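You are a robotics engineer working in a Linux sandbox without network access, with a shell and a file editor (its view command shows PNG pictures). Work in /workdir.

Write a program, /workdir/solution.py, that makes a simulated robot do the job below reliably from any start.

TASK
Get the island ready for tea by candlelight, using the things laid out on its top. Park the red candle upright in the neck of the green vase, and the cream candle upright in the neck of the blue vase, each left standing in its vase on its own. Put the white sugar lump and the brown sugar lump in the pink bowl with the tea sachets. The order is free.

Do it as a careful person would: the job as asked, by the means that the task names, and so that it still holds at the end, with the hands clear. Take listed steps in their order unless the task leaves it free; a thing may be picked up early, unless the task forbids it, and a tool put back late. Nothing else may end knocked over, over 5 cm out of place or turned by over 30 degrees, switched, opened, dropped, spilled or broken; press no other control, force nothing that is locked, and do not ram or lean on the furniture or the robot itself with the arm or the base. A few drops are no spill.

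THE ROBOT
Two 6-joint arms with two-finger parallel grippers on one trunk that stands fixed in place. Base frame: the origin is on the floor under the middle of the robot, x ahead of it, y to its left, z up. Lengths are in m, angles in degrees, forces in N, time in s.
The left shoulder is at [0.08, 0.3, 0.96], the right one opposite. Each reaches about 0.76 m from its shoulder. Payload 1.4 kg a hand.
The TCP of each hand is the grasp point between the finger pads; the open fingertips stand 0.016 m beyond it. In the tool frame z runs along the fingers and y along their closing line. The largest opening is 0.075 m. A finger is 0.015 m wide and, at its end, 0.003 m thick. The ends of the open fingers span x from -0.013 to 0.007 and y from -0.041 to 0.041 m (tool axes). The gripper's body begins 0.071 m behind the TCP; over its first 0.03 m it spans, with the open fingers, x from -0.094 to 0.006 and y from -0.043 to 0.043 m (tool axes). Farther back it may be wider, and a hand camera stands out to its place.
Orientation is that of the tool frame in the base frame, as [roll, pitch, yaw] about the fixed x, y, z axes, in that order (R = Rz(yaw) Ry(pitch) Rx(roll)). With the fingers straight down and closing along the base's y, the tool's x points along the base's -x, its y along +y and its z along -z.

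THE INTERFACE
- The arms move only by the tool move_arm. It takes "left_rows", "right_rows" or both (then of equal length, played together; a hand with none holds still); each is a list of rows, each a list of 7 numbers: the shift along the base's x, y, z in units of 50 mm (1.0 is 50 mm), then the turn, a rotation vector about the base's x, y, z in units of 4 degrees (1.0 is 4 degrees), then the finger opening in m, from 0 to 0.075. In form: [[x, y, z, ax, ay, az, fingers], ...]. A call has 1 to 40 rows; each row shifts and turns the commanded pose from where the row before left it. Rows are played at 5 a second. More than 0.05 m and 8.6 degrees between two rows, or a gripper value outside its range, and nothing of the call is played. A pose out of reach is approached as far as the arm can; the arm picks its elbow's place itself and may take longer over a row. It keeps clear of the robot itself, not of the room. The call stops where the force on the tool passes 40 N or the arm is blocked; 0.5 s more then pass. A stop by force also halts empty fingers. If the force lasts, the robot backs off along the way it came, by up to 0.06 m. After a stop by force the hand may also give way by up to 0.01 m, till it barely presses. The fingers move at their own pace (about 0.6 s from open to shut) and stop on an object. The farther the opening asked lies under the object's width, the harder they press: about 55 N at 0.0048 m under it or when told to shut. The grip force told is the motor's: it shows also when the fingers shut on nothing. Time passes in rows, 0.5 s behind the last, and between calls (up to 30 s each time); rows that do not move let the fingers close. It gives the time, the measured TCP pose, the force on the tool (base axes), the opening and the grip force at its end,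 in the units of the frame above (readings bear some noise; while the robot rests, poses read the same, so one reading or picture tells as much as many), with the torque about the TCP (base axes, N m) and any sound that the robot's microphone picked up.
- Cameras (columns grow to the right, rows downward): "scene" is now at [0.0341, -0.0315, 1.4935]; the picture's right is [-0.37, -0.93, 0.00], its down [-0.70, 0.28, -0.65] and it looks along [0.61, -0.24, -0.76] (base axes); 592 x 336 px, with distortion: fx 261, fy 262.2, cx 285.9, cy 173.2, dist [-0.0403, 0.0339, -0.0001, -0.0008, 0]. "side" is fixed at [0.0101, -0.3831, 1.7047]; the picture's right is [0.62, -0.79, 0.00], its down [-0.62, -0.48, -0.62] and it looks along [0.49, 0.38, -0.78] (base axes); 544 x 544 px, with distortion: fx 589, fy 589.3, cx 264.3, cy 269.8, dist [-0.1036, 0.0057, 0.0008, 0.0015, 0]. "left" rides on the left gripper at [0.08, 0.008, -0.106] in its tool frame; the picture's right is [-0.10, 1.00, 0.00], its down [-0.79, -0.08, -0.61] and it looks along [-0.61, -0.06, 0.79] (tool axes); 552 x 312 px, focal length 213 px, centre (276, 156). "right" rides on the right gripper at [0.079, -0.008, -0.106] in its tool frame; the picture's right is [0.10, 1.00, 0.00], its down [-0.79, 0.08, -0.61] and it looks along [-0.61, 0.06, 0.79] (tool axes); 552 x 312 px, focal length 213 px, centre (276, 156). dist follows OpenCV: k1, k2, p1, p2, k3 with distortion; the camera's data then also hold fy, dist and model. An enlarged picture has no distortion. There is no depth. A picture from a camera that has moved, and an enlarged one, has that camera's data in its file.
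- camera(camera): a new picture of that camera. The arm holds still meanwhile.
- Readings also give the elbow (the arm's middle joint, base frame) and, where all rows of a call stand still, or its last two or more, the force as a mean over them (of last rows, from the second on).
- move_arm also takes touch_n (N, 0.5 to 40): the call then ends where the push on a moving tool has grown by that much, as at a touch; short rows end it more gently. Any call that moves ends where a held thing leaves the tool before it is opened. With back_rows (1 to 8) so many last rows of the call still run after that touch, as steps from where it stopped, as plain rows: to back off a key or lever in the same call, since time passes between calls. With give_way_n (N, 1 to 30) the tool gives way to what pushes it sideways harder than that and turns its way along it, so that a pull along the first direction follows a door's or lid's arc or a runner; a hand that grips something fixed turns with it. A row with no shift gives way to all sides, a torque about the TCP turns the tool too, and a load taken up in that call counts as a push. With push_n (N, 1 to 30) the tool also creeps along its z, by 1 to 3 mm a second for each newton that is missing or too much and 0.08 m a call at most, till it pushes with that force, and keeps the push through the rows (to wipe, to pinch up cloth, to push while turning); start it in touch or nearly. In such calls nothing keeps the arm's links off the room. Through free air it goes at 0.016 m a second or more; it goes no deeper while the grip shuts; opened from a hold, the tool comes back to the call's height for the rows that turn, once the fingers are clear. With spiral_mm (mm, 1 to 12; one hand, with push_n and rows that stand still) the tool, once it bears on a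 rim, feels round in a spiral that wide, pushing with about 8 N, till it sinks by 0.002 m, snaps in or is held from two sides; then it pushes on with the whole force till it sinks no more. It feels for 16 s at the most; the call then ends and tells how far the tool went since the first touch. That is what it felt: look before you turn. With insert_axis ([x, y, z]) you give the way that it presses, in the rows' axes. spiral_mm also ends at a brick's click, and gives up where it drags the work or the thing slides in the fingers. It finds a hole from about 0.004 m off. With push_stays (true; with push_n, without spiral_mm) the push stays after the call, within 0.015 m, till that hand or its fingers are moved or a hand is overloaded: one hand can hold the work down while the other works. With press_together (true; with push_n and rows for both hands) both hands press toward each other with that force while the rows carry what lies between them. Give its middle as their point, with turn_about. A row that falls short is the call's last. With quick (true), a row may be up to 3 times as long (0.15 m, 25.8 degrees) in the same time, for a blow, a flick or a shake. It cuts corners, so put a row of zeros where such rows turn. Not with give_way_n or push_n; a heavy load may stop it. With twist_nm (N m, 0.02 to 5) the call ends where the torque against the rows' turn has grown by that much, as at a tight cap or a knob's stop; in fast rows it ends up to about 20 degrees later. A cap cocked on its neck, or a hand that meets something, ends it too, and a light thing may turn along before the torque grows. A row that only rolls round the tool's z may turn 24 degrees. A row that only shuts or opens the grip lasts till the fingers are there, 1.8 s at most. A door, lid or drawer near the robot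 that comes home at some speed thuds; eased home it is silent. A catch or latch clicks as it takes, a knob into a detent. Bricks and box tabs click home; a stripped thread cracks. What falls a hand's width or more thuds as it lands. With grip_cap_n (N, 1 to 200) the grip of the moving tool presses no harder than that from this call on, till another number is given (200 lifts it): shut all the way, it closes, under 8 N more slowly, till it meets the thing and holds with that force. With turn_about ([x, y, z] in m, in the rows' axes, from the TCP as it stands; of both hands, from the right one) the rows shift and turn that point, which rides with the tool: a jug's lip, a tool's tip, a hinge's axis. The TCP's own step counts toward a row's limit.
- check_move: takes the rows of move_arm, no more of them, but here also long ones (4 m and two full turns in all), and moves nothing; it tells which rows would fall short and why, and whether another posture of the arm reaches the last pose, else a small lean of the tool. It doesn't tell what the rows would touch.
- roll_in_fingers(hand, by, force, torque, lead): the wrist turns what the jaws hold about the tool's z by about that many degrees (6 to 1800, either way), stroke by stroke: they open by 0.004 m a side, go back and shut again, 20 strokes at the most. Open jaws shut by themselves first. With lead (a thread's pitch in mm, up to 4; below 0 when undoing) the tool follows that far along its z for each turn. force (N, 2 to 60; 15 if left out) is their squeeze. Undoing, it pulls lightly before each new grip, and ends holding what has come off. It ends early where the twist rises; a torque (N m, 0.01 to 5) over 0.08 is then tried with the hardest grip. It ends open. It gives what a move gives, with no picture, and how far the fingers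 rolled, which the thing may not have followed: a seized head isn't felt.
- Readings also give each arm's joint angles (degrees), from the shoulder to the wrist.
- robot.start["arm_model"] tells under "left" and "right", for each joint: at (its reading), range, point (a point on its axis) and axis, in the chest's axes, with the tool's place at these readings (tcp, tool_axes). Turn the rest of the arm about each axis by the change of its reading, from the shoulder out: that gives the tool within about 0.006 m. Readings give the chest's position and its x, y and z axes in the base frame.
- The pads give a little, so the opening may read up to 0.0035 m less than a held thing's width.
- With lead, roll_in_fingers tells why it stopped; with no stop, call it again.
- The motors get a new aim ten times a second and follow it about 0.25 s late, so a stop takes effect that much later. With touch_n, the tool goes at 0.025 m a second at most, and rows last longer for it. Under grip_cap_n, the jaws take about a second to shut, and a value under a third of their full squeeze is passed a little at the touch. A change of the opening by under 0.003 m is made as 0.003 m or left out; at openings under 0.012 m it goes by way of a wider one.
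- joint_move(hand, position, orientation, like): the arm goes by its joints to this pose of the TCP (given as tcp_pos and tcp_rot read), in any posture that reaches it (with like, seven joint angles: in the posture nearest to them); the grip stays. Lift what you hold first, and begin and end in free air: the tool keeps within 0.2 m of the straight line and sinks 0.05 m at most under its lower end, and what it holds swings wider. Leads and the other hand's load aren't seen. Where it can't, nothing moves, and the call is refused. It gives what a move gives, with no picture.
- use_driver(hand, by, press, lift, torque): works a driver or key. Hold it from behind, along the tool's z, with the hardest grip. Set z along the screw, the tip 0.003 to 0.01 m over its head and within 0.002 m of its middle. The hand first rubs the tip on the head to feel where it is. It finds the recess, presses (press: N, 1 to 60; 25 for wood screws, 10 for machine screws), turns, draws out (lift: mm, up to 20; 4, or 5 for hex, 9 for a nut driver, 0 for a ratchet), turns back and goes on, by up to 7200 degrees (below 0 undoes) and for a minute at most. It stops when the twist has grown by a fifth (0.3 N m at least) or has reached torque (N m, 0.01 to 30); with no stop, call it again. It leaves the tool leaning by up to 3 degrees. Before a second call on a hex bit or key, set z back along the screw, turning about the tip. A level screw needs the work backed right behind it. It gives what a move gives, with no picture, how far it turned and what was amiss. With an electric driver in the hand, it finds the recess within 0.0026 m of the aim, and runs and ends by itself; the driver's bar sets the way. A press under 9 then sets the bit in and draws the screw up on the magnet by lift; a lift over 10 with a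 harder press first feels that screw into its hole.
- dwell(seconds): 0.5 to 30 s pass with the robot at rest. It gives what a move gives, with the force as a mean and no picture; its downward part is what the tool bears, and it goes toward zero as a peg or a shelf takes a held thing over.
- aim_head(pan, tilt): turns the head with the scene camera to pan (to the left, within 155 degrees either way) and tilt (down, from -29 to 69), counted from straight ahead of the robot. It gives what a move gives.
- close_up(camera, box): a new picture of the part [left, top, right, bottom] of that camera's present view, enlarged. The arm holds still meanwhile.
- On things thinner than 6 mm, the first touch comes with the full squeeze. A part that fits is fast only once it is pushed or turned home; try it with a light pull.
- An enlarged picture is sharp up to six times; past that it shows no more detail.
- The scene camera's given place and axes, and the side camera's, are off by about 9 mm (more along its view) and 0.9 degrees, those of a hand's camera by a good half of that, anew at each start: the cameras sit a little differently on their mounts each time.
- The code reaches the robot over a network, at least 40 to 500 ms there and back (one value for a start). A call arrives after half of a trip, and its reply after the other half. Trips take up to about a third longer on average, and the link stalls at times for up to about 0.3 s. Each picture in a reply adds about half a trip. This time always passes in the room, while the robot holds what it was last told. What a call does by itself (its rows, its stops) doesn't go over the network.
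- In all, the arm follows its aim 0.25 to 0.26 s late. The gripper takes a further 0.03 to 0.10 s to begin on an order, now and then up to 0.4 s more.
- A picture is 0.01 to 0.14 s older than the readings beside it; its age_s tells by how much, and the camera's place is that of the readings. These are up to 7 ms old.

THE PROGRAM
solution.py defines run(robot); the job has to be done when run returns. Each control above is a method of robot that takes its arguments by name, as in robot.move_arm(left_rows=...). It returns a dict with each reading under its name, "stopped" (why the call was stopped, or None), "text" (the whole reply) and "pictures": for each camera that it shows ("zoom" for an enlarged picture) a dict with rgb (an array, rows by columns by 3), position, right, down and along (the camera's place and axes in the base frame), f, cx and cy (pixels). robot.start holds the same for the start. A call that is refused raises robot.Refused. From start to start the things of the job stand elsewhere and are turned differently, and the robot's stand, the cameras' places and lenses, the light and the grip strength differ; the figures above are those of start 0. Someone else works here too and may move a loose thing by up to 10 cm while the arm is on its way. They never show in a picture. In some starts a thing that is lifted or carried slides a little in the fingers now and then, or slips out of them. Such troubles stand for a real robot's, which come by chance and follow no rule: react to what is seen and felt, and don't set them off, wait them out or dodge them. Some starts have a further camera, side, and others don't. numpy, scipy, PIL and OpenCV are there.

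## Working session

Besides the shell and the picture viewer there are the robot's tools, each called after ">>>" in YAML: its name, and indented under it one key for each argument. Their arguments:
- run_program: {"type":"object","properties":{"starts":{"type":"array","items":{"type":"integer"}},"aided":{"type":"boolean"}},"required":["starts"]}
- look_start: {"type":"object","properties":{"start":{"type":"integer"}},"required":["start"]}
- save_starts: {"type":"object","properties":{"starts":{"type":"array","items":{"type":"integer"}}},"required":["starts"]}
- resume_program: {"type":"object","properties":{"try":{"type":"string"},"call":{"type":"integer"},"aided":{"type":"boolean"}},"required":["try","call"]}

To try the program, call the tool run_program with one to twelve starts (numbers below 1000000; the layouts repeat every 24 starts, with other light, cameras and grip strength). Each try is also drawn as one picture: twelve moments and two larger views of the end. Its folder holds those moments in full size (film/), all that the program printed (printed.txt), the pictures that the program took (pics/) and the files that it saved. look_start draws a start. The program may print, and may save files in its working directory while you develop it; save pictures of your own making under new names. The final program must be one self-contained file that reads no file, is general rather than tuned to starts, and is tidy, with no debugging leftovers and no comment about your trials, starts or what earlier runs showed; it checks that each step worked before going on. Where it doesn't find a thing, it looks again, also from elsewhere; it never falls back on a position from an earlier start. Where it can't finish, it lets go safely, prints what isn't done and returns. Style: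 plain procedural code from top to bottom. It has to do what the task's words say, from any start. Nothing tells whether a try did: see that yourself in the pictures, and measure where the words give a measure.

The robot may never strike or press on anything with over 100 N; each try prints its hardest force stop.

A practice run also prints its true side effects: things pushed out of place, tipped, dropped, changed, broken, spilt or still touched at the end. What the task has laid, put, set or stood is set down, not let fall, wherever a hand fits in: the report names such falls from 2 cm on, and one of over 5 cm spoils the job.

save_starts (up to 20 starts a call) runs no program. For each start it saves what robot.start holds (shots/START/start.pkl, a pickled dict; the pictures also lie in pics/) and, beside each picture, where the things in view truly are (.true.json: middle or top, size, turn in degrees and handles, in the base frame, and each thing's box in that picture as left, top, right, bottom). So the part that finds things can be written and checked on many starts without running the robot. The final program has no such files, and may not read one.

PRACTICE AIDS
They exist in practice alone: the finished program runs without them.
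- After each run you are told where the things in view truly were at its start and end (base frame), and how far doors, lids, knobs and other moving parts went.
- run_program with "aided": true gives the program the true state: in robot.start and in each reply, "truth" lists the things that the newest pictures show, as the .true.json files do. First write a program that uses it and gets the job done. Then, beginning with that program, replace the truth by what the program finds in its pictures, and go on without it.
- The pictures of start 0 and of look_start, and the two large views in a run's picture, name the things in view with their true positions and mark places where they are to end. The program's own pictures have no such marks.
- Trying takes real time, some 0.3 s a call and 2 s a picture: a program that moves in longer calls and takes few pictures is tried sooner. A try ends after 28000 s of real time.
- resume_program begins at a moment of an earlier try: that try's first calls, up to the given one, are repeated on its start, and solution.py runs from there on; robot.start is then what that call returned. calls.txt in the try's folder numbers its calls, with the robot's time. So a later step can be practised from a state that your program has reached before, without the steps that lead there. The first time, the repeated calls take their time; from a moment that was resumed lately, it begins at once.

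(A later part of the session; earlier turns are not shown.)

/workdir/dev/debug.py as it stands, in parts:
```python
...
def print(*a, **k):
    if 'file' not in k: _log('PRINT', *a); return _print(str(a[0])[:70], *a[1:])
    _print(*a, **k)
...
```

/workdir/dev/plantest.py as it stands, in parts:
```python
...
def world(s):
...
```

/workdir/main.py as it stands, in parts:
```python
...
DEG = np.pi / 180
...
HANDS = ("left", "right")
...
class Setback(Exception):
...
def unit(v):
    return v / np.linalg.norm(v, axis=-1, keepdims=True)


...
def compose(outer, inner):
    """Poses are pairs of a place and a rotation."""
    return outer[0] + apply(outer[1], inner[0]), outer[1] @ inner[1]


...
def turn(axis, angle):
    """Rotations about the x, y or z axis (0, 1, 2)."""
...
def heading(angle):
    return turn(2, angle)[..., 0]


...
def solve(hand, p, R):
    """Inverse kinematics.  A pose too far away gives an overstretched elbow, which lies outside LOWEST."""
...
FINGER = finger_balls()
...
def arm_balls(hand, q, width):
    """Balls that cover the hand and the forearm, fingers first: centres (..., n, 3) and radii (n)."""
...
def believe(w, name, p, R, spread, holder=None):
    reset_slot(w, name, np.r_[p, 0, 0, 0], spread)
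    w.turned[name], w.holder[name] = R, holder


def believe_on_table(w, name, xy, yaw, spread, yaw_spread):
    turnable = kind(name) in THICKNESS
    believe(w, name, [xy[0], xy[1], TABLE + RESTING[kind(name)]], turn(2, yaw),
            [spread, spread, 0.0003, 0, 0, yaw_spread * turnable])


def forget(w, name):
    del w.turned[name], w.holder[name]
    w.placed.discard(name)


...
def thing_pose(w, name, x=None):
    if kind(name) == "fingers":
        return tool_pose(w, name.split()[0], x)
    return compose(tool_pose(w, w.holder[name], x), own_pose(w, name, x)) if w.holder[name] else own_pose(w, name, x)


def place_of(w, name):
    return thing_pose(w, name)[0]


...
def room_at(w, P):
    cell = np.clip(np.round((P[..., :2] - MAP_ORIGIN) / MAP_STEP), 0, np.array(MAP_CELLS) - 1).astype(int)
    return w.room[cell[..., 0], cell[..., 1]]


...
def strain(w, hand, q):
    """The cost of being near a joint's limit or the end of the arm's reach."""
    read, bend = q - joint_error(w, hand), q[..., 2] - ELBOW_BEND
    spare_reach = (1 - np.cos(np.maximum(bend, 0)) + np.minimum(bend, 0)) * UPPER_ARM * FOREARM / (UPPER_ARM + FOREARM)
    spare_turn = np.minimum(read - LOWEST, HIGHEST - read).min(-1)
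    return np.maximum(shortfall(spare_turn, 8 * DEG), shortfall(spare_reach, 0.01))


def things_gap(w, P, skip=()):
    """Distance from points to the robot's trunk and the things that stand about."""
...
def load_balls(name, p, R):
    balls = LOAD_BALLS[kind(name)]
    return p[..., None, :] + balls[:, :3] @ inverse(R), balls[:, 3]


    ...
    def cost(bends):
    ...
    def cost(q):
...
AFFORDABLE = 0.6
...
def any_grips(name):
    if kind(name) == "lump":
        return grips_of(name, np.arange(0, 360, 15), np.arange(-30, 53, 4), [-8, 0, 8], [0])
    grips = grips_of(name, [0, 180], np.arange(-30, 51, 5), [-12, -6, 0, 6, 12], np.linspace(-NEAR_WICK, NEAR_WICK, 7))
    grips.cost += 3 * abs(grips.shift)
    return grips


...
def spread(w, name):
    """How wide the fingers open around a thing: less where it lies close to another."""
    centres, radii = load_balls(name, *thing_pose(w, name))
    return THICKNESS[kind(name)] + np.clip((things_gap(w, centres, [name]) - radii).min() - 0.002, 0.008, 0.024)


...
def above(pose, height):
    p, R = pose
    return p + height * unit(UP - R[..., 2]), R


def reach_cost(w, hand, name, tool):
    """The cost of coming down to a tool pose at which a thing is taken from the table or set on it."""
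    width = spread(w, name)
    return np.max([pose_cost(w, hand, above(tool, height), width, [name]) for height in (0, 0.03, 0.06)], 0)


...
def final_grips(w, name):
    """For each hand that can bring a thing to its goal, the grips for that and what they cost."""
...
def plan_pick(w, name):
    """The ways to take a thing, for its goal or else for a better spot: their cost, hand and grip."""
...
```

>>> run_program:
  starts: [481,482,485,492,493,495,496,497,499,500,501,502]

```text
start 481: the program ran to its end; ended at 554 s after 274 calls; force stops 0; side effects: none; picture: runs/021_start481/film.png
truly, at the start (base frame, m): dinner candle middle [0.495, -0.34, 0.92], turned -180.0 degrees; dinner candle middle [0.495, -0.26, 0.92], turned -180.0 degrees; sugar lump middle [0.441, -0.119, 0.917], turned 39.0 degrees; tea bowl middle [0.768, -0.305, 0.955], turned 180.0 degrees; brown sugar lump middle [0.4, -0.568, 0.917], turned 147.0 degrees; vase middle [0.55, -0.45, 0.99], turned -180.0 degrees; vase middle [0.55, -0.16, 0.99], turned -180.0 degrees; near island cupboard door middle [0.375, -0.375, 0.508], turned to 0.0 degrees (shut 0.0, open 100.0)
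truly, at the end (base frame, m): dinner candle middle [0.549, -0.447, 1.019], turned -148.0 degrees; dinner candle middle [0.551, -0.161, 1.019], turned -84.0 degrees; sugar lump middle [0.757, -0.295, 0.974], turned -130.0 degrees; tea bowl middle [0.768, -0.305, 0.955], turned 180.0 degrees; brown sugar lump middle [0.758, -0.319, 0.973], turned 50.0 degrees
truly, parts that move: near island cupboard door turns from 0 (shut) to 100 (open) degrees: 0 at the start, 0 to 0 on the way, 0 at the end; rear left hob knob turns from 0 (shut) to 150 (open) degrees: 0 at the start, 0 to 0 on the way, 0 at the end

start 482: the program ran to its end; ended at 537 s after 253 calls; force stops 0; side effects: none; picture: runs/021_start482/film.png
truly, at the start (base frame, m): dinner candle middle [0.545, 0.21, 0.92], turned -180.0 degrees; dinner candle middle [0.545, 0.29, 0.92], turned -180.0 degrees; sugar lump middle [0.447, 0.34, 0.917], turned 157.0 degrees; tea bowl middle [0.818, 0.245, 0.955], turned 180.0 degrees; brown sugar lump middle [0.445, 0.104, 0.917], turned 78.0 degrees; vase middle [0.6, 0.39, 0.99], turned -180.0 degrees; front left burner cap middle [0.64, -0.365, 0.941], turned -180.0 degrees; vase middle [0.6, 0.1, 0.99], turned -180.0 degrees; top island drawer middle [0.619, -0.52, 0.761], slid to 0.0 (shut 0.0, open 0.445); front right hob knob middle [0.497, -0.665, 0.928], turned to 0.0 degrees (shut 0.0, open 150.0); near island cupboard door middle [0.425, 0.175, 0.508], turned to 0.0 degrees (shut 0.0, open 100.0); left pan support middle [0.74, -0.365, 0.942], turned -90.0 degrees
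truly, at the end (base frame, m): dinner candle middle [0.564, 0.172, 0.92], turned 78.0 degrees; dinner candle middle [0.592, 0.387, 1.019], turned -56.0 degrees; sugar lump middle [0.791, 0.25, 0.973], turned 50.0 degrees; tea bowl middle [0.818, 0.245, 0.955], turned -180.0 degrees; brown sugar lump middle [0.778, 0.215, 0.956], turned 72.0 degrees; rear right hob knob middle [0.497, -0.595, 0.928], turned to 0.0 degrees (shut 0.0, open 150.0); front left hob knob middle [0.497, -0.525, 0.928], turned to 0.0 degrees (shut 0.0, open 150.0); front right hob knob middle [0.497, -0.665, 0.928], turned to 0.0 degrees (shut 0.0, open 150.0); rear left hob knob middle [0.497, -0.455, 0.928], turned to 0.0 degrees (shut 0.0, open 150.0)
truly, parts that move: top island drawer slides from 0 (shut) to 445 (open) mm: 0 at the start, 0 to 0 on the way, 0 at the end; front right hob knob turns from 0 (shut) to 150 (open) degrees: 0 at the start, 0 to 0 on the way, 0 at the end; near island cupboard door turns from 0 (shut) to 100 (open) degrees: 0 at the start, 0 to 0 on the way, 0 at the end; front left hob knob turns from 0 (shut) to 150 (open) degrees: 0 at the start, 0 to 0 on the way, 0 at the end; rear right hob knob turns from 0 (shut) to 150 (open) degrees: 0 at the start, 0 to 0 on the way, 0 at the end; rear left hob knob turns from 0 (shut) to 150 (open) degrees: 0 at the start, 0 to 0 on the way, 0 at the end
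setback: the red candle has slipped out of the fingers
not done: the red candle has not been seen in the green vase

start 485: the program ran to its end; ended at 607 s after 295 calls; force stops 0; side effects: none; picture: runs/021_start485/film.png
truly, at the start (base frame, m): dinner candle middle [0.495, -0.14, 0.92], turned -180.0 degrees; dinner candle middle [0.495, -0.06, 0.92], turned -180.0 degrees; vase top [0.55, 0.04, 0.914], turned -180.0 degrees; sugar lump middle [0.392, 0.09, 0.917], turned 39.0 degrees; tea bowl middle [0.768, -0.105, 0.955], turned 180.0 degrees; brown sugar lump middle [0.478, -0.241, 0.917], turned -127.0 degrees; vase middle [0.55, -0.25, 0.99], turned -180.0 degrees; vase middle [0.55, 0.04, 0.99], turned -180.0 degrees; near island cupboard door middle [0.375, -0.175, 0.508], turned to 0.0 degrees (shut 0.0, open 100.0)
truly, at the end (base frame, m): dinner candle middle [0.549, -0.25, 1.019], turned -84.0 degrees; dinner candle middle [0.553, 0.041, 1.019], turned -132.0 degrees; vase top [0.55, 0.04, 0.914], turned -180.0 degrees; sugar lump middle [0.766, -0.097, 0.973], turned 25.0 degrees; tea bowl middle [0.768, -0.105, 0.955], turned 180.0 degrees; brown sugar lump middle [0.766, -0.123, 0.972], turned -97.0 degrees
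truly, parts that move: near island cupboard door turns from 0 (shut) to 100 (open) degrees: 0 at the start, 0 to 0 on the way, 0 at the end

start 492: the program ran to its end; ended at 657 s after 290 calls; force stops 0; side effects: none; picture: runs/021_start492/film.png
truly, at the start (base frame, m): dinner candle middle [0.495, -0.14, 0.92], turned -180.0 degrees; dinner candle middle [0.495, -0.06, 0.92], turned -180.0 degrees; vase top [0.55, 0.04, 0.914], turned -180.0 degrees; sugar lump middle [0.484, -0.093, 0.917], turned 56.0 degrees; tea bowl middle [0.768, -0.105, 0.955], turned 180.0 degrees; brown sugar lump middle [0.414, -0.266, 0.917], turned 97.0 degrees; vase middle [0.55, -0.25, 0.99], turned -180.0 degrees; vase middle [0.55, 0.04, 0.99], turned -180.0 degrees; near island cupboard door middle [0.375, -0.175, 0.508], turned to 0.0 degrees (shut 0.0, open 100.0)
truly, at the end (base frame, m): dinner candle middle [0.55, -0.251, 1.019], turned -83.0 degrees; dinner candle middle [0.551, 0.039, 1.019], turned -107.0 degrees; vase top [0.55, 0.04, 0.914], turned -180.0 degrees; sugar lump middle [0.767, -0.095, 0.973], turned 29.0 degrees; tea bowl middle [0.768, -0.105, 0.955], turned 180.0 degrees; brown sugar lump middle [0.75, -0.119, 0.972], turned 50.0 degrees
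truly, parts that move: near island cupboard door turns from 0 (shut) to 100 (open) degrees: 0 at the start, 0 to 0 on the way, 0 at the end; rear left hob knob turns from 0 (shut) to 150 (open) degrees: 0 at the start, 0 to 0 on the way, 0 at the end; front left hob knob turns from 0 (shut) to 150 (open) degrees: 0 at the start, 0 to 0 on the way, 0 at the end

start 493: the program ran to its end; ended at 577 s after 314 calls; force stops 0; side effects: none; picture: runs/021_start493/film.png
truly, at the start (base frame, m): dinner candle middle [0.545, 0.21, 0.92], turned -180.0 degrees; dinner candle middle [0.545, 0.29, 0.92], turned -180.0 degrees; sugar lump middle [0.423, 0.395, 0.917], turned -159.0 degrees; tea bowl middle [0.818, 0.245, 0.955], turned 180.0 degrees; brown sugar lump middle [0.439, -0.006, 0.917], turned -126.0 degrees; rear left hob knob middle [0.497, -0.455, 0.928], turned to 0.0 degrees (shut 0.0, open 150.0); front left hob knob middle [0.497, -0.525, 0.928], turned to 0.0 degrees (shut 0.0, open 150.0); vase middle [0.6, 0.39, 0.99], turned -180.0 degrees; front left burner cap middle [0.64, -0.365, 0.941], turned -180.0 degrees; rear right hob knob middle [0.497, -0.595, 0.928], turned to 0.0 degrees (shut 0.0, open 150.0); vase middle [0.6, 0.1, 0.99], turned -180.0 degrees; top island drawer middle [0.619, -0.52, 0.761], slid to 0.0 (shut 0.0, open 0.445); front right hob knob middle [0.497, -0.665, 0.928], turned to 0.0 degrees (shut 0.0, open 150.0); near island cupboard door middle [0.425, 0.175, 0.508], turned to 0.0 degrees (shut 0.0, open 100.0); left pan support middle [0.74, -0.365, 0.942], turned -90.0 degrees
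truly, at the end (base frame, m): dinner candle middle [0.601, 0.101, 1.019], turned -135.0 degrees; dinner candle middle [0.582, 0.387, 1.019], turned 10.0 degrees; sugar lump middle [0.8, 0.254, 0.973], turned 48.0 degrees; tea bowl middle [0.818, 0.245, 0.955], turned 180.0 degrees; brown sugar lump middle [0.806, 0.236, 0.973], turned -102.0 degrees; rear right hob knob middle [0.497, -0.595, 0.928], turned to 0.0 degrees (shut 0.0, open 150.0); front left hob knob middle [0.497, -0.525, 0.928], turned to 0.0 degrees (shut 0.0, open 150.0); front right hob knob middle [0.497, -0.665, 0.928], turned to 0.0 degrees (shut 0.0, open 150.0); rear left hob knob middle [0.497, -0.455, 0.928], turned to 0.0 degrees (shut 0.0, open 150.0)
truly, parts that move: rear left hob knob turns from 0 (shut) to 150 (open) degrees: 0 at the start, 0 to 0 on the way, 0 at the end; front left hob knob turns from 0 (shut) to 150 (open) degrees: 0 at the start, 0 to 0 on the way, 0 at the end; rear right hob knob turns from 0 (shut) to 150 (open) degrees: 0 at the start, 0 to 0 on the way, 0 at the end; top island drawer slides from 0 (shut) to 445 (open) mm: 0 at the start, 0 to 0 on the way, 0 at the end; front right hob knob turns from 0 (shut) to 150 (open) degrees: 0 at the start, 0 to 0 on the way, 0 at the end; near island cupboard door turns from 0 (shut) to 100 (open) degrees: 0 at the start, 0 to 0 on the way, 0 at the end
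setback: the red candle moved
setback: the blue vase moved

start 495: the program ran to its end; ended at 718 s after 324 calls; force stops 0; side effects: none; picture: runs/021_start495/film.png
truly, at the start (base frame, m): dinner candle middle [0.495, -0.09, 0.92], turned -180.0 degrees; dinner candle middle [0.495, -0.01, 0.92], turned -180.0 degrees; vase top [0.55, 0.09, 0.914], turned -180.0 degrees; sugar lump middle [0.449, 0.077, 0.917], turned -31.0 degrees; tea bowl middle [0.768, -0.055, 0.955], turned 180.0 degrees; brown sugar lump middle [0.407, -0.282, 0.917], turned 76.0 degrees; vase middle [0.55, 0.09, 0.99], turned -180.0 degrees; vase middle [0.55, -0.2, 0.99], turned -180.0 degrees; rear left hob knob middle [0.447, -0.755, 0.928], turned to 0.0 degrees (shut 0.0, open 150.0); front left burner cap middle [0.59, -0.665, 0.941], turned -180.0 degrees
truly, at the end (base frame, m): dinner candle middle [0.551, -0.2, 1.019], turned -138.0 degrees; dinner candle middle [0.559, 0.089, 1.019], turned -123.0 degrees; vase top [0.55, 0.09, 0.914], turned 180.0 degrees; sugar lump middle [0.761, -0.047, 0.973], turned -58.0 degrees; tea bowl middle [0.768, -0.055, 0.955], turned -180.0 degrees; brown sugar lump middle [0.742, -0.071, 0.971], turned 118.0 degrees; rear left hob knob middle [0.447, -0.755, 0.928], turned to 0.0 degrees (shut 0.0, open 150.0)
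truly, parts that move: rear left hob knob turns from 0 (shut) to 150 (open) degrees: 0 at the start, 0 to 0 on the way, 0 at the end; near island cupboard door turns from 0 (shut) to 100 (open) degrees: 0 at the start, 0 to 0 on the way, 0 at the end; front left hob knob turns from 0 (shut) to 150 (open) degrees: 0 at the start, 0 to 0 on the way, 0 at the end
setback: the red candle has slipped out of the fingers

start 496: the program ran to its end; ended at 667 s after 320 calls; force stops 0; side effects: none; picture: runs/021_start496/film.png
truly, at the start (base frame, m): dinner candle middle [0.495, -0.14, 0.92], turned -180.0 degrees; vase top [0.55, -0.25, 0.914], turned -180.0 degrees; dinner candle middle [0.495, -0.06, 0.92], turned -180.0 degrees; vase top [0.55, 0.04, 0.914], turned -180.0 degrees; sugar lump middle [0.466, -0.095, 0.917], turned 102.0 degrees; tea bowl middle [0.768, -0.105, 0.955], turned 180.0 degrees; brown sugar lump middle [0.416, -0.196, 0.917], turned 116.0 degrees; vase middle [0.55, -0.25, 0.99], turned -180.0 degrees; vase middle [0.55, 0.04, 0.99], turned -180.0 degrees; near island cupboard door middle [0.375, -0.175, 0.508], turned to 0.0 degrees (shut 0.0, open 100.0)
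truly, at the end (base frame, m): dinner candle middle [0.549, -0.248, 1.019], turned -112.0 degrees; vase top [0.55, -0.25, 0.914], turned 180.0 degrees; dinner candle middle [0.553, 0.044, 1.019], turned -59.0 degrees; vase top [0.55, 0.04, 0.914], turned 180.0 degrees; sugar lump middle [0.755, -0.09, 0.974], turned 118.0 degrees; tea bowl middle [0.768, -0.105, 0.955], turned 180.0 degrees; brown sugar lump middle [0.744, -0.13, 0.968], turned 133.0 degrees
truly, parts that move: near island cupboard door turns from 0 (shut) to 100 (open) degrees: 0 at the start, 0 to 0 on the way, 0 at the end; rear left hob knob turns from 0 (shut) to 150 (open) degrees: 0 at the start, 0 to 0 on the way, 0 at the end
setback: the cream candle moved

start 497: the program ran to its end; ended at 623 s after 298 calls; force stops 0; side effects: none; picture: runs/021_start497/film.png
truly, at the start (base frame, m): dinner candle middle [0.495, -0.14, 0.92], turned -180.0 degrees; dinner candle middle [0.495, -0.06, 0.92], turned -180.0 degrees; sugar lump middle [0.48, 0.101, 0.917], turned -70.0 degrees; tea bowl middle [0.768, -0.105, 0.955], turned 180.0 degrees; brown sugar lump middle [0.459, -0.37, 0.917], turned -136.0 degrees; vase middle [0.55, -0.25, 0.99], turned -180.0 degrees; vase middle [0.55, 0.04, 0.99], turned -180.0 degrees; near island cupboard door middle [0.375, -0.175, 0.508], turned to 0.0 degrees (shut 0.0, open 100.0)
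truly, at the end (base frame, m): dinner candle middle [0.545, -0.249, 1.019], turned -90.0 degrees; dinner candle middle [0.552, 0.039, 1.019], turned -109.0 degrees; sugar lump middle [0.759, -0.095, 0.973], turned -62.0 degrees; tea bowl middle [0.768, -0.105, 0.955], turned 180.0 degrees; brown sugar lump middle [0.76, -0.119, 0.973], turned -91.0 degrees
truly, parts that move: near island cupboard door turns from 0 (shut) to 100 (open) degrees: 0 at the start, 0 to 0 on the way, 0 at the end; rear left hob knob turns from 0 (shut) to 150 (open) degrees: 0 at the start, 0 to 0 on the way, 0 at the end; front left hob knob turns from 0 (shut) to 150 (open) degrees: 0 at the start, 0 to 0 on the way, 0 at the end

start 499: the program ran to its end; ended at 684 s after 300 calls; force stops 0; side effects: none; picture: runs/021_start499/film.png
truly, at the start (base frame, m): dinner candle middle [0.59, 0.11, 0.92], turned -135.0 degrees; dinner candle middle [0.534, 0.166, 0.92], turned -135.0 degrees; sugar lump middle [0.421, 0.113, 0.917], turned 146.0 degrees; tea bowl middle [0.759, 0.327, 0.955], turned -135.0 degrees; brown sugar lump middle [0.665, -0.112, 0.917], turned -96.0 degrees; vase middle [0.502, 0.276, 0.99], turned -135.0 degrees
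truly, at the end (base frame, m): dinner candle middle [0.706, 0.071, 1.019], turned -140.0 degrees; dinner candle middle [0.504, 0.276, 1.019], turned -137.0 degrees; sugar lump middle [0.747, 0.339, 0.975], turned 95.0 degrees; tea bowl middle [0.759, 0.327, 0.955], turned -135.0 degrees; brown sugar lump middle [0.759, 0.315, 0.973], turned -85.0 degrees
truly, parts that move: near island cupboard door turns from 0 (shut) to 100 (open) degrees: 0 at the start, 0 to 0 on the way, 0 at the end

start 500: the program ran to its end; ended at 558 s after 295 calls; force stops 0; side effects: none; picture: runs/021_start500/film.png
truly, at the start (base frame, m): dinner candle middle [0.495, -0.09, 0.92], turned -180.0 degrees; dinner candle middle [0.495, -0.01, 0.92], turned -180.0 degrees; sugar lump middle [0.402, 0.154, 0.917], turned -25.0 degrees; tea bowl middle [0.768, -0.055, 0.955], turned 180.0 degrees; brown sugar lump middle [0.529, -0.29, 0.917], turned 59.0 degrees; vase middle [0.55, 0.09, 0.99], turned -180.0 degrees; vase middle [0.55, -0.2, 0.99], turned -180.0 degrees; rear left hob knob middle [0.447, -0.755, 0.928], turned to 0.0 degrees (shut 0.0, open 150.0); front left burner cap middle [0.59, -0.665, 0.941], turned -180.0 degrees
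truly, at the end (base frame, m): dinner candle middle [0.55, -0.2, 1.019], turned -93.0 degrees; dinner candle middle [0.551, 0.088, 1.019], turned -64.0 degrees; sugar lump middle [0.762, -0.041, 0.973], turned -55.0 degrees; tea bowl middle [0.768, -0.055, 0.955], turned -180.0 degrees; brown sugar lump middle [0.766, -0.069, 0.972], turned 26.0 degrees; rear left hob knob middle [0.447, -0.755, 0.928], turned to 0.0 degrees (shut 0.0, open 150.0)
truly, parts that move: rear left hob knob turns from 0 (shut) to 150 (open) degrees: 0 at the start, 0 to 0 on the way, 0 at the end; front left hob knob turns from 0 (shut) to 150 (open) degrees: 0 at the start, 0 to 0 on the way, 0 at the end; top island drawer slides from 0 (shut) to 445 (open) mm: 0 at the start, 0 to 0 on the way, 0 at the end; near island cupboard door turns from 0 (shut) to 100 (open) degrees: 0 at the start, 0 to 0 on the way, 0 at the end

start 501: the program ran to its end; ended at 630 s after 314 calls; force stops 0; side effects: none; picture: runs/021_start501/film.png
truly, at the start (base frame, m): dinner candle middle [0.59, 0.11, 0.92], turned -135.0 degrees; vase top [0.707, 0.071, 0.914], turned -135.0 degrees; dinner candle middle [0.534, 0.166, 0.92], turned -135.0 degrees; sugar lump middle [0.428, 0.207, 0.917], turned -172.0 degrees; tea bowl middle [0.759, 0.327, 0.955], turned -135.0 degrees; brown sugar lump middle [0.599, -0.004, 0.917], turned -90.0 degrees; vase middle [0.502, 0.276, 0.99], turned -135.0 degrees
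truly, at the end (base frame, m): dinner candle middle [0.708, 0.072, 1.019], turned 166.0 degrees; dinner candle middle [0.504, 0.274, 1.019], turned -129.0 degrees; sugar lump middle [0.763, 0.339, 0.975], turned -89.0 degrees; tea bowl middle [0.759, 0.327, 0.955], turned -135.0 degrees; brown sugar lump middle [0.759, 0.316, 0.972], turned -100.0 degrees
truly, parts that move: near island cupboard door turns from 0 (shut) to 100 (open) degrees: 0 at the start, 0 to 0 on the way, 0 at the end
setback: the cream candle is not where it was
setback: the cream candle has slipped out of the fingers

start 502: the program ran to its end; ended at 621 s after 306 calls; force stops 0; side effects: none; picture: runs/021_start502/film.png
truly, at the start (base frame, m): dinner candle middle [0.495, -0.09, 0.92], turned -180.0 degrees; dinner candle middle [0.495, -0.01, 0.92], turned -180.0 degrees; vase top [0.55, 0.09, 0.914], turned -180.0 degrees; sugar lump middle [0.414, 0.135, 0.917], turned -63.0 degrees; tea bowl middle [0.768, -0.055, 0.955], turned 180.0 degrees; brown sugar lump middle [0.397, -0.241, 0.917], turned 132.0 degrees; vase middle [0.55, 0.09, 0.99], turned -180.0 degrees; vase middle [0.55, -0.2, 0.99], turned -180.0 degrees; rear left hob knob middle [0.447, -0.755, 0.928], turned to 0.0 degrees (shut 0.0, open 150.0); front left burner cap middle [0.59, -0.665, 0.941], turned -180.0 degrees
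truly, at the end (base frame, m): dinner candle middle [0.551, -0.2, 1.019], turned -92.0 degrees; dinner candle middle [0.546, 0.09, 1.019], turned -166.0 degrees; vase top [0.55, 0.09, 0.914], turned -180.0 degrees; sugar lump middle [0.751, -0.049, 0.972], turned -60.0 degrees; tea bowl middle [0.768, -0.055, 0.955], turned -180.0 degrees; brown sugar lump middle [0.727, -0.084, 0.956], turned 28.0 degrees; rear left hob knob middle [0.447, -0.755, 0.928], turned to 0.0 degrees (shut 0.0, open 150.0)
truly, parts that move: rear left hob knob turns from 0 (shut) to 150 (open) degrees: 0 at the start, 0 to 0 on the way, 0 at the end
```

```bash
cd /workdir; md5sum main.py solution.py; ls runs/021_start482 runs/021_start482/film; ls runs/021_start482/pics | tail -30 | tr '\n' ' '; tail -45 runs/021_start482/calls.txt | cut -c1-170
```

```text
d4bc73f8cad80d46b54560a722c85a01  main.py
d4bc73f8cad80d46b54560a722c85a01  solution.py
runs/021_start482:
calls.txt
film
film.png
pics
printed.txt
solution.py

runs/021_start482/film:
00_0s.png
01_24s.png
02_43s.png
03_69s.png
04_99s.png
05_130s.png
06_153s.png
07_199s.png
08_256s.png
09_329s.png
10_432s.png
11_537s.png
263_zoom.json 263_zoom.png 264_zoom.json 264_zoom.png 265_zoom.json 265_zoom.png 266_zoom.json 266_zoom.png 267_zoom.json 267_zoom.png 272_zoom.json 272_zoom.png 273_zoom.json 273_zoom.png 276_zoom.json 276_zoom.png 277_zoom.json 277_zoom.png 279_zoom.json 279_zoom.png 280_zoom.json 280_zoom.png 282_zoom.json 282_zoom.png 283_zoom.json 283_zoom.png 292_zoom.json 292_zoom.png 293_zoom.json 293_zoom.png 209 441.7 s move_arm
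210 442.0 s close_up
211 444.4 s move_arm
212 444.6 s close_up
213 446.6 s move_arm
214 448.0 s move_arm
215 450.2 s move_arm
216 453.2 s move_arm
217 453.5 s close_up
218 453.9 s close_up
219 462.9 s move_arm
220 469.0 s move_arm
221 469.3 s close_up
222 476.5 s move_arm
223 481.7 s move_arm
224 482.0 s close_up
225 482.5 s close_up
226 483.0 s close_up
227 483.4 s close_up
228 485.9 s close_up
229 486.4 s close_up
230 489.8 s move_arm
231 491.4 s move_arm
232 493.0 s move_arm
233 493.3 s close_up
234 493.8 s close_up
235 499.3 s move_arm
236 500.6 s move_arm
237 500.9 s close_up
238 501.4 s close_up
239 505.1 s move_arm
240 505.4 s close_up
241 505.9 s close_up
242 509.8 s move_arm
243 510.0 s close_up
244 510.5 s close_up
245 513.2 s move_arm
246 514.8 s move_arm
247 517.0 s move_arm
248 519.9 s move_arm
249 525.3 s move_arm
250 530.7 s move_arm
251 535.9 s move_arm
252 536.2 s close_up
253 536.7 s close_up
```

View /workdir/runs/021_start482/film.png

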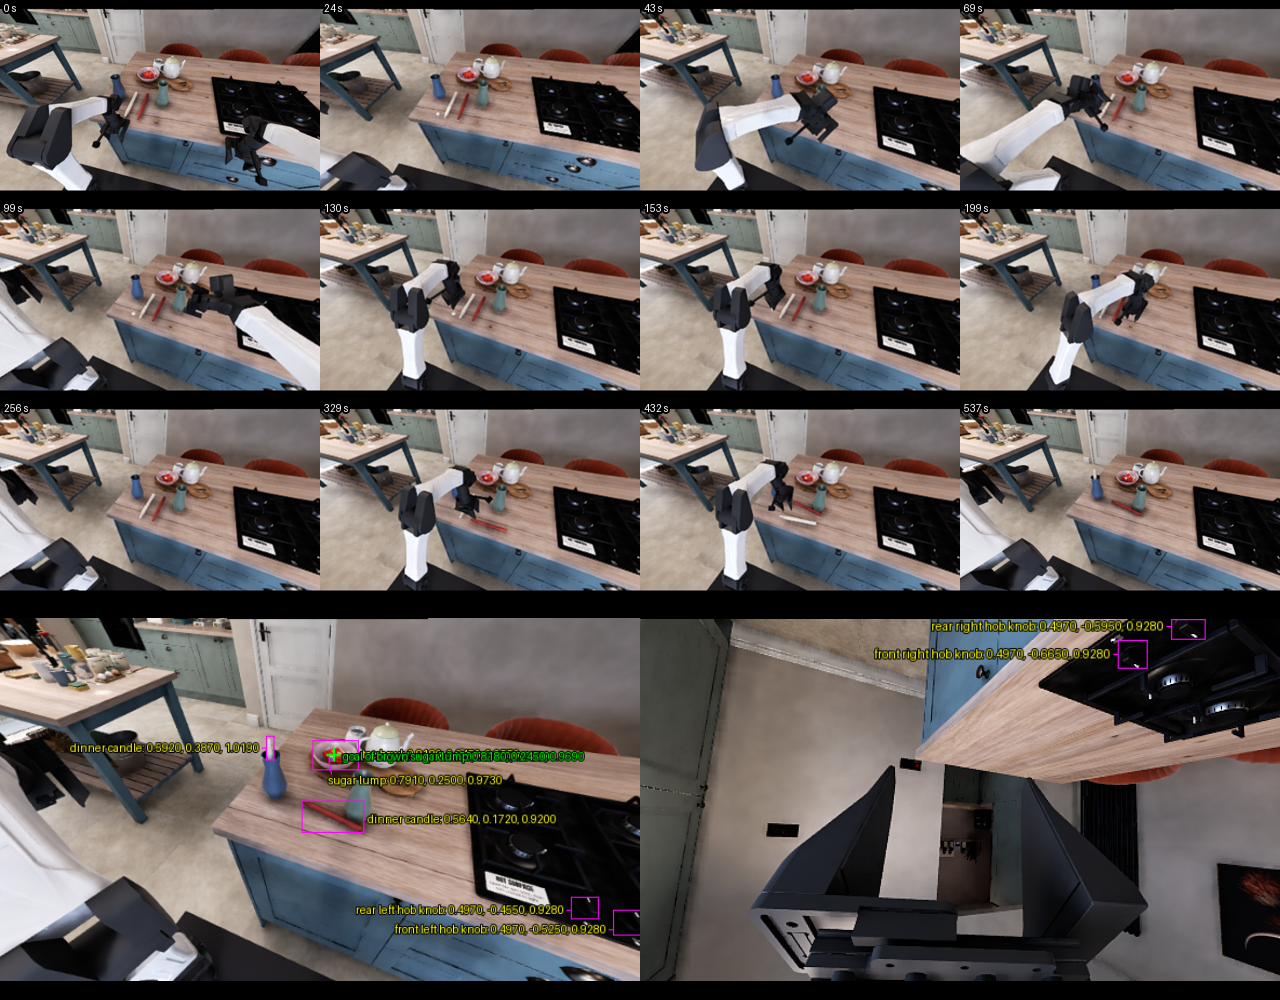

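```bash
cd /workdir; ls dev; cat dev/off.py | head -50
```

```text
alonetest.py
build.sh
debug.py
ed.py
err.py
err2.py
fing.py
fix1.py
fix2.py
fix3.py
front.py
head003.npy
held.py
kin.py
lg.sh
lumps.py
main_009.py
main_010.py
main_012.py
main_014.py
main_016.py
main_019.py
main_020.py
mont.py
off.py
pb.py
pickq.py
plantest.py
prof.py
qstat.py
sach.py
sim.py
swingtest.py
t1.py
t2.py
tail_resume.py
tidy1.py
tone.py
vis.py
vs.py
vs2.py
wl.py
"""offline helpers: load a saved picture with the belief before it"""
import sys,pickle,numpy as np,cv2
sys.path.insert(0,'/workdir')
import main as M
from main import *
np.set_printoptions(precision=3,suppress=True,linewidth=200)
def load(run,n):
    st,cam,pic,wood,truth=pickle.load(open(f'/workdir/runs/{run}/v{n:03d}.pkl','rb'))
    w=SimpleNamespace(**st); w.truth=truth
    try: w.room=np.load(f'/workdir/runs/{run}/room.npy')
    except Exception: w.room=None
    v=view_of(cam,pic); v.rgb=pic['rgb']; v.wood=wood if wood is not None else USUAL_WOOD
    v.tones=(tones_of(pic['rgb'])-v.wood).astype(np.float32)
    return w,v
def overlay(w,v,names,x,sc=2,reach=3):
    im=cv2.resize(v.rgb[...,::-1].copy(),None,fx=sc,fy=sc,interpolation=cv2.INTER_CUBIC)
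    for name in names:
        local,px,nm,_=visible_outline(w,v,name,x)
        if len(px)<2: continue
        off,sh=find_edges(w,v,name,px,nm,reach); found=sh>0; black=sh>0.06
        for p,n,o,f,b in zip(px,nm,off,found,black):
            cv2.circle(im,tuple(((p+.5)*sc).astype(int)),1,(0,255,0) if b else (255,255,0) if f else (255,0,255),-1)
            if f: cv2.circle(im,tuple(((p+n*o+.5)*sc).astype(int)),0,(0,0,255),-1)
    return im
def likeim(v,colour,sc=2):
    return cv2.cvtColor(cv2.resize((likeness(v.tones,colour)*255).astype(np.uint8),None,fx=sc,fy=sc),cv2.COLOR_GRAY2BGR)
```

```bash
cd /workdir
cat dev/plantest.py; nproc; ls runs/019_start218 | head -3; ls runs/019_start218/*.pkl | wc -l; cat dev/tail_resume.py
```

```text
"""plan offline on true layouts"""
from off import *
import json,time
def world(s):
    st=pickle.load(open(f'/workdir/shots/{s}/start.pkl','rb')); w=new_world(SimpleNamespace(start=st))
    L=s%24
    off={1:(0,-.2,0),2:(.05,.35,0),13:(.05,.35,0),15:(0,.05,0),20:(0,.05,0),22:(0,.05,0),23:(0,.05,0)}.get(L,(0,0,0))
    R=np.eye(3); t=np.array([off[0],off[1],0.]); a=0
    if L in(19,21): a=np.pi/4; R=turn(2,a); t=np.array([.502,.276,0])-R@[.55,.04,0]
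    for n,xy in {'blue vase':(.55,.04),'green vase':(.55,-.25),'pink bowl':(.768,-.105),'red candle':(.495,-.14),'cream candle':(.495,-.06)}.items():
        believe_on_table(w,n,R@[*xy,0]+t,np.pi+a,.001,.01)
    for th in json.load(open(f'/workdir/shots/{s}/pics/000_scene.true.json'))['things']:
        if 'lump' in th['name']: believe_on_table(w,'brown lump' if 'brown' in th['name'] else 'white lump',th['centre'],np.radians(th['yaw']),.001,.01)
    cells=np.stack(np.meshgrid(*map(np.arange,MAP_CELLS),indexing='ij'),-1)*MAP_STEP+MAP_ORIGIN
    c=(cells-t[:2])@R[:2,:2]
    w.room=np.maximum(0,np.min([c[...,0]-.33,.16-c[...,1],c[...,1]+.59,np.hypot(c[...,0]-.81,c[...,1]+.13)-.145],0))
    for h in HANDS: w.read[h]=PARKED[h].copy()
    return w
if __name__=='__main__':
  for s in map(int,sys.argv[1:]):
    w=world(s)
    for name in GOALS:
        t=time.time(); f=final_grips(w,name); r=plan_pick(w,name)
        print(s,name,{h:g.cost.min().round(2) for h,g in f.items()},end=' ')
        if r:
            tool=compose(thing_pose(w,name),r[1]); print(r[0],'shift %.3f'%r[1][0][0],'q',np.degrees(solve(r[0],*tool)).round(),'reach %.2f'%reach_cost(w,r[0],name,tool),end=' ')
            if kind(name)=='candle' or r[0] not in f:
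                sp,c=plan_spot(w,r[0],name,r[1],f); print('spot',sp[:2],round(np.degrees(sp[2])),'%.2f'%c,end=' ')
        print('%.1fs'%(time.time()-t))
        if name=='white lump':
            for h in f: way,c=plan_bowl(w,h,name,np.array([0,0,.01])); print('     bowl',h,(way[:3]*1000).round(),np.degrees(way[3:]).round(),round(c,2))
2
calls.txt
film
film.png
147

def _resumed(robot):
    st = _pickle.load(open('/workdir/runs/016_start125/v075.pkl', 'rb'))[0]
    w = _D.w = SimpleNamespace(**st); w.robot = robot; w.room = np.load('/workdir/runs/016_start125/room.npy')
    robot.start = dict(robot.start); robot.start['pictures'] = {c: robot.camera(camera=c)['pictures'][c] for c in ('left', 'right', 'scene')}
    w.head = view_of('scene', robot.start['pictures']['scene'])
    take_readings(w, robot.dwell(seconds=0.5))
    for _ in range(4): persist(w, 1, advance)
_run = _resumed
```

```bash
cd /workdir/dev; cat > stuck.py <<'E'
from plantest import *
w=world(2)
for n in ('white lump','brown lump'):
    believe(w,n,place_of(w,'pink bowl')+[0,.01*(1 if n[0]=='w' else -1),.06],np.eye(3),[.001]*6); w.placed.add(n)
believe(w,'cream candle',place_of(w,'blue vase')+[0,0,.109],turn(1,-np.pi/2),[.001]*6); w.placed.add('cream candle')
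name='red candle'
believe_on_table(w,name,(.564,.172),78*DEG,.001,.01)
print('spread',spread(w,name),'finals',{h:g.cost.min() for h,g in final_grips(w,name).items()})
print(plan_pick(w,name))
g=any_grips(name); pose=thing_pose(w,name)
for h in HANDS:
    tool=compose(pose,g.pose); r=reach_cost(w,h,name,tool); s=np.max([strain(w,h,solve(h,*above(tool,z))) for z in (0,.03,.06)],0)
    for k in np.argsort(r)[:6]:
        q=solve(h,tool[0][k],tool[1][k]); c,rad=arm_balls(h,q,spread(w,name)); gap=things_gap(w,c,[name])-rad
        print(h,'reach %.2f strain %.2f'%(r[k],s[k]),'side',g.side[k],'tilt',g.tilt[k],'shift %.3f'%g.shift[k],np.degrees(q).round(),'gap %.1f ball %d of %d fingers'%(gap.min()*1000,gap.argmin(),2*len(FINGER)))
E
python3 stuck.py; cd /workdir; python3 - <<'E'
import glob,json
fs=sorted(glob.glob('runs/021_start482/pics/*_zoom.png'))
print([f.split('/')[-1][:3] for f in fs])
E
sed -n 128,175p runs/021_start482/calls.txt | tr '\n' ';'
```

```text
spread 0.028 finals {'left': np.float64(0.05707107677093231), 'right': np.float64(0.11113856506646974)}
[]
left reach 1.81 strain 0.87 side 0 tilt -20 shift -0.045 [ -8.  51.  49.  69.  21. -86.] gap -3.8 ball 31 of 44 fingers
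left reach 1.96 strain 0.87 side 0 tilt -15 shift -0.045 [-10.  50.  50.  70.  16. -87.] gap -5.0 ball 31 of 44 fingers
left reach 2.12 strain 1.08 side 0 tilt -25 shift -0.045 [ -6.  52.  49.  70.  26. -84.] gap -2.4 ball 31 of 44 fingers
left reach 2.20 strain 1.05 side 0 tilt -10 shift -0.045 [-11.  49.  49.  70.  10. -89.] gap -6.1 ball 31 of 44 fingers
left reach 2.59 strain 1.54 side 180 tilt -10 shift 0.068 [-15.  49.  49.  71. -11.  87.] gap 3.3 ball 62 of 44 fingers
left reach 2.60 strain 1.55 side 0 tilt -5 shift -0.045 [-13.  49.  49.  71.   5. -91.] gap -7.0 ball 31 of 44 fingers
right reach 2.41 strain 0.00 side 0 tilt 50 shift -0.068 [ 35.  52.  52.  30. -25. -38.] gap -7.1 ball 26 of 44 fingers
right reach 2.47 strain 0.01 side 0 tilt 45 shift -0.068 [ 36.  58.  39.  41. -21. -39.] gap -7.4 ball 26 of 44 fingers
right reach 3.35 strain 2.34 side 0 tilt 50 shift -0.045 [ 35.  72.  14.  51. -28. -34.] gap -15.3 ball 33 of 44 fingers
right reach 3.41 strain 0.00 side 0 tilt 50 shift -0.068 [ 34.  58.  41.  38. -29. -35.] gap -11.0 ball 29 of 44 fingers
right reach 3.47 strain 2.46 side 0 tilt 50 shift -0.023 [ 38.  73.  12.  48. -23. -35.] gap -15.8 ball 38 of 44 fingers
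right reach 3.55 strain 0.00 side 0 tilt 50 shift -0.045 [ 37.  59.  39.  35. -24. -37.] gap -11.5 ball 34 of 44 fingers
['011', '012', '013', '014', '017', '018', '019', '020', '021', '022', '023', '024', '025', '026', '027', '029', '033', '035', '039', '042', '045', '048', '054', '056', '060', '063', '065', '068', '072', '076', '077', '078', '081', '087', '099', '100', '101', '103', '104', '114', '115', '119', '120', '121', '123', '125', '133', '134', '135', '137', '138', '145', '146', '150', '151', '152', '154', '159', '164', '165', '168', '169', '170', '171', '173', '177', '178', '183', '184', '185', '188', '191', '196', '197', '201', '202', '203', '204', '205', '206', '207', '208', '212', '213', '214', '217', '219', '224', '225', '228', '229', '230', '231', '233', '237', '238', '243', '244', '245', '247', '249', '254', '255', '259', '262', '263', '264', '265', '266', '267', '272', '273', '276', '277', '279', '280', '282', '283', '292', '293']
128 273.7 s move_arm;129 274.0 s close_up;130 276.0 s move_arm;131 277.4 s move_arm;132 279.4 s move_arm;133 283.1 s move_arm;134 283.4 s close_up;135 283.9 s close_up;136 296.4 s move_arm;137 296.7 s close_up;138 297.2 s close_up;139 297.6 s close_up;140 299.3 s close_up;141 303.1 s move_arm;142 303.4 s close_up;143 305.6 s move_arm;144 308.1 s move_arm;145 311.5 s move_arm;146 311.8 s close_up;147 312.3 s close_up;148 315.9 s move_arm;149 322.5 s move_arm;150 327.5 s move_arm;151 327.8 s close_up;152 328.3 s close_up;153 329.0 s close_up;154 332.8 s move_arm;155 333.0 s close_up;156 335.4 s move_arm;157 336.8 s move_arm;158 337.1 s close_up;159 339.1 s move_arm;160 340.5 s move_arm;161 342.5 s move_arm;162 345.4 s move_arm;163 345.7 s close_up;164 346.2 s close_up;165 354.3 s move_arm;166 360.7 s move_arm;167 361.0 s close_up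;168 361.6 s close_up;169 362.1 s close_up;170 362.6 s close_up;171 363.2 s close_up;172 363.7 s close_up;173 364.2 s close_up;174 364.7 s close_up;175 368.5 s move_arm;
```

```bash
cd /workdir/dev; cat > sweep.py <<'E'
"""share of lying candle poses near the vases for which some grip is affordable"""
from plantest import *
def scene(s):
    w=world(s)
    for n in ('white lump','brown lump'):
        believe(w,n,place_of(w,'pink bowl')+[0,.01*(1 if n[0]=='w' else -1),.06],np.eye(3),[.001]*6); w.placed.add(n)
    forget(w,'cream candle'); return w
def samples(w,n,seed):
    r=np.random.default_rng(seed); name='red candle'; out=[]
    g,b=place_of(w,'green vase'),place_of(w,'blue vase'); along=unit(b-g); fwd=np.array([along[1],-along[0],0])
    while len(out)<n:
        p=g+along*r.uniform(-.12,.36)+fwd*r.uniform(-.17,.06); yaw=r.uniform(-np.pi,np.pi)
        believe_on_table(w,name,p,yaw,.001,.01); c,rad=load_balls(name,*thing_pose(w,name))
        if (things_gap(w,c,[name])-rad).min()>0 and room_at(w,c[3:8]).min()>0: out.append((p[0],p[1],yaw))
    return np.array(out)
def best(w,name):
    g=any_grips(name); pose=thing_pose(w,name)
    return min(M.reach_cost(w,h,name,compose(pose,g.pose)).min() for h in HANDS)
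if __name__=='__main__':
  ims=[]
  for s in (0,1,2,19,20):
    w=scene(s); S=samples(w,120,s); cs=[]; t=time.time()
    im=np.full((450,450,3),255,np.uint8); mid=(place_of(w,'green vase')+place_of(w,'blue vase'))/2
    px=lambda P:(int(225-(P[1]-mid[1])*600),int(170-(P[0]-mid[0])*600))
    for n,rr in (('green vase',.04),('blue vase',.04),('pink bowl',.125)): cv2.circle(im,px(place_of(w,n)),int(rr*600),(0,0,0),1)
    for x,y,yaw in S:
        believe_on_table(w,'red candle',(x,y),yaw,.001,.01); c=best(w,'red candle'); cs.append(c)
        d=.105*heading(yaw)[:2]; bad=c>=1.3*AFFORDABLE
        if bad: cv2.line(im,px(np.array([x,y])-d),px(np.array([x,y])+d),(0,0,255),1)
        else: cv2.circle(im,px((x,y)),2,(0,160,0),-1)
    cs=np.array(cs); print(s,'ok %.2f'%(cs<1.3*AFFORDABLE).mean(),'%.0fs'%(time.time()-t),flush=True); ims.append(im)
  cv2.imwrite('/tmp/sweep.png',np.vstack([np.hstack(ims[:3]),np.hstack(ims[3:]+[ims[0]*0+255])]))
E
python3 sweep.py; cd ..; for f in runs/0{15,16,19,20}_*/log.txt; do grep -A40 "slipped out" $f | grep -m3 "find .* candle in.*True" | sed "s|^|$(dirname $f | cut -c6-) |; s/\[c[^]]*\]//; s/\[(.*)\]//" ; done | cut -c1-110
```

```text
0 ok 0.99 3s
1 ok 0.96 3s
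2 ok 0.97 3s
19 ok 0.85 2s
20 ok 0.98 3s
015_start120  find cream candle in v85 True  at [ 430.2 -158.7  920. ]
015_start120  find red candle in v124 True  at [ 485.3 -122.1  920. ]
015_start122  find red candle in v73 True  at [455. 113. 920.]
015_start122  find red candle in v83 True  at [445.2 128.2 920. ]
015_start122  find red candle in v91 True  at [442.4 136.1 920. ]
015_start139  find red candle in v109 True  at [499.9 177.2 920. ]
016_start134  find red candle in v64 True  at [ 487.1 -128.7  920. ]
016_start134  find red candle in v77 True  at [ 486.9 -130.2  920. ]
019_start218  find red candle in v121 True  at [480.  210.8 920. ]
019_start221  find red candle in v64 True  at [ 497. -143.  920.]
019_start228  find red candle in v75 True  at [ 401.4 -359.3  920. ]
019_start236  find cream candle in v116 True  at [414.6  40.2 920. ]
019_start238  find red candle in v73 True  at [ 420.7 -369.6  920. ]
019_start238  find red candle in v81 True  at [ 416.6 -365.9  920. ]
019_start238  find cream candle in v120 True  at [457.8  24.6 920. ]
020_start322  find cream candle in v111 True  at [ 399.3 -216.4  920. ]
020_start326  find red candle in v64 True  at [ 489.4 -116.   920. ]
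020_start335  find red candle in v64 True  at [500.9 -94.8 920. ]
020_start335  find red candle in v77 True  at [501.1 -93.7 920. ]
```

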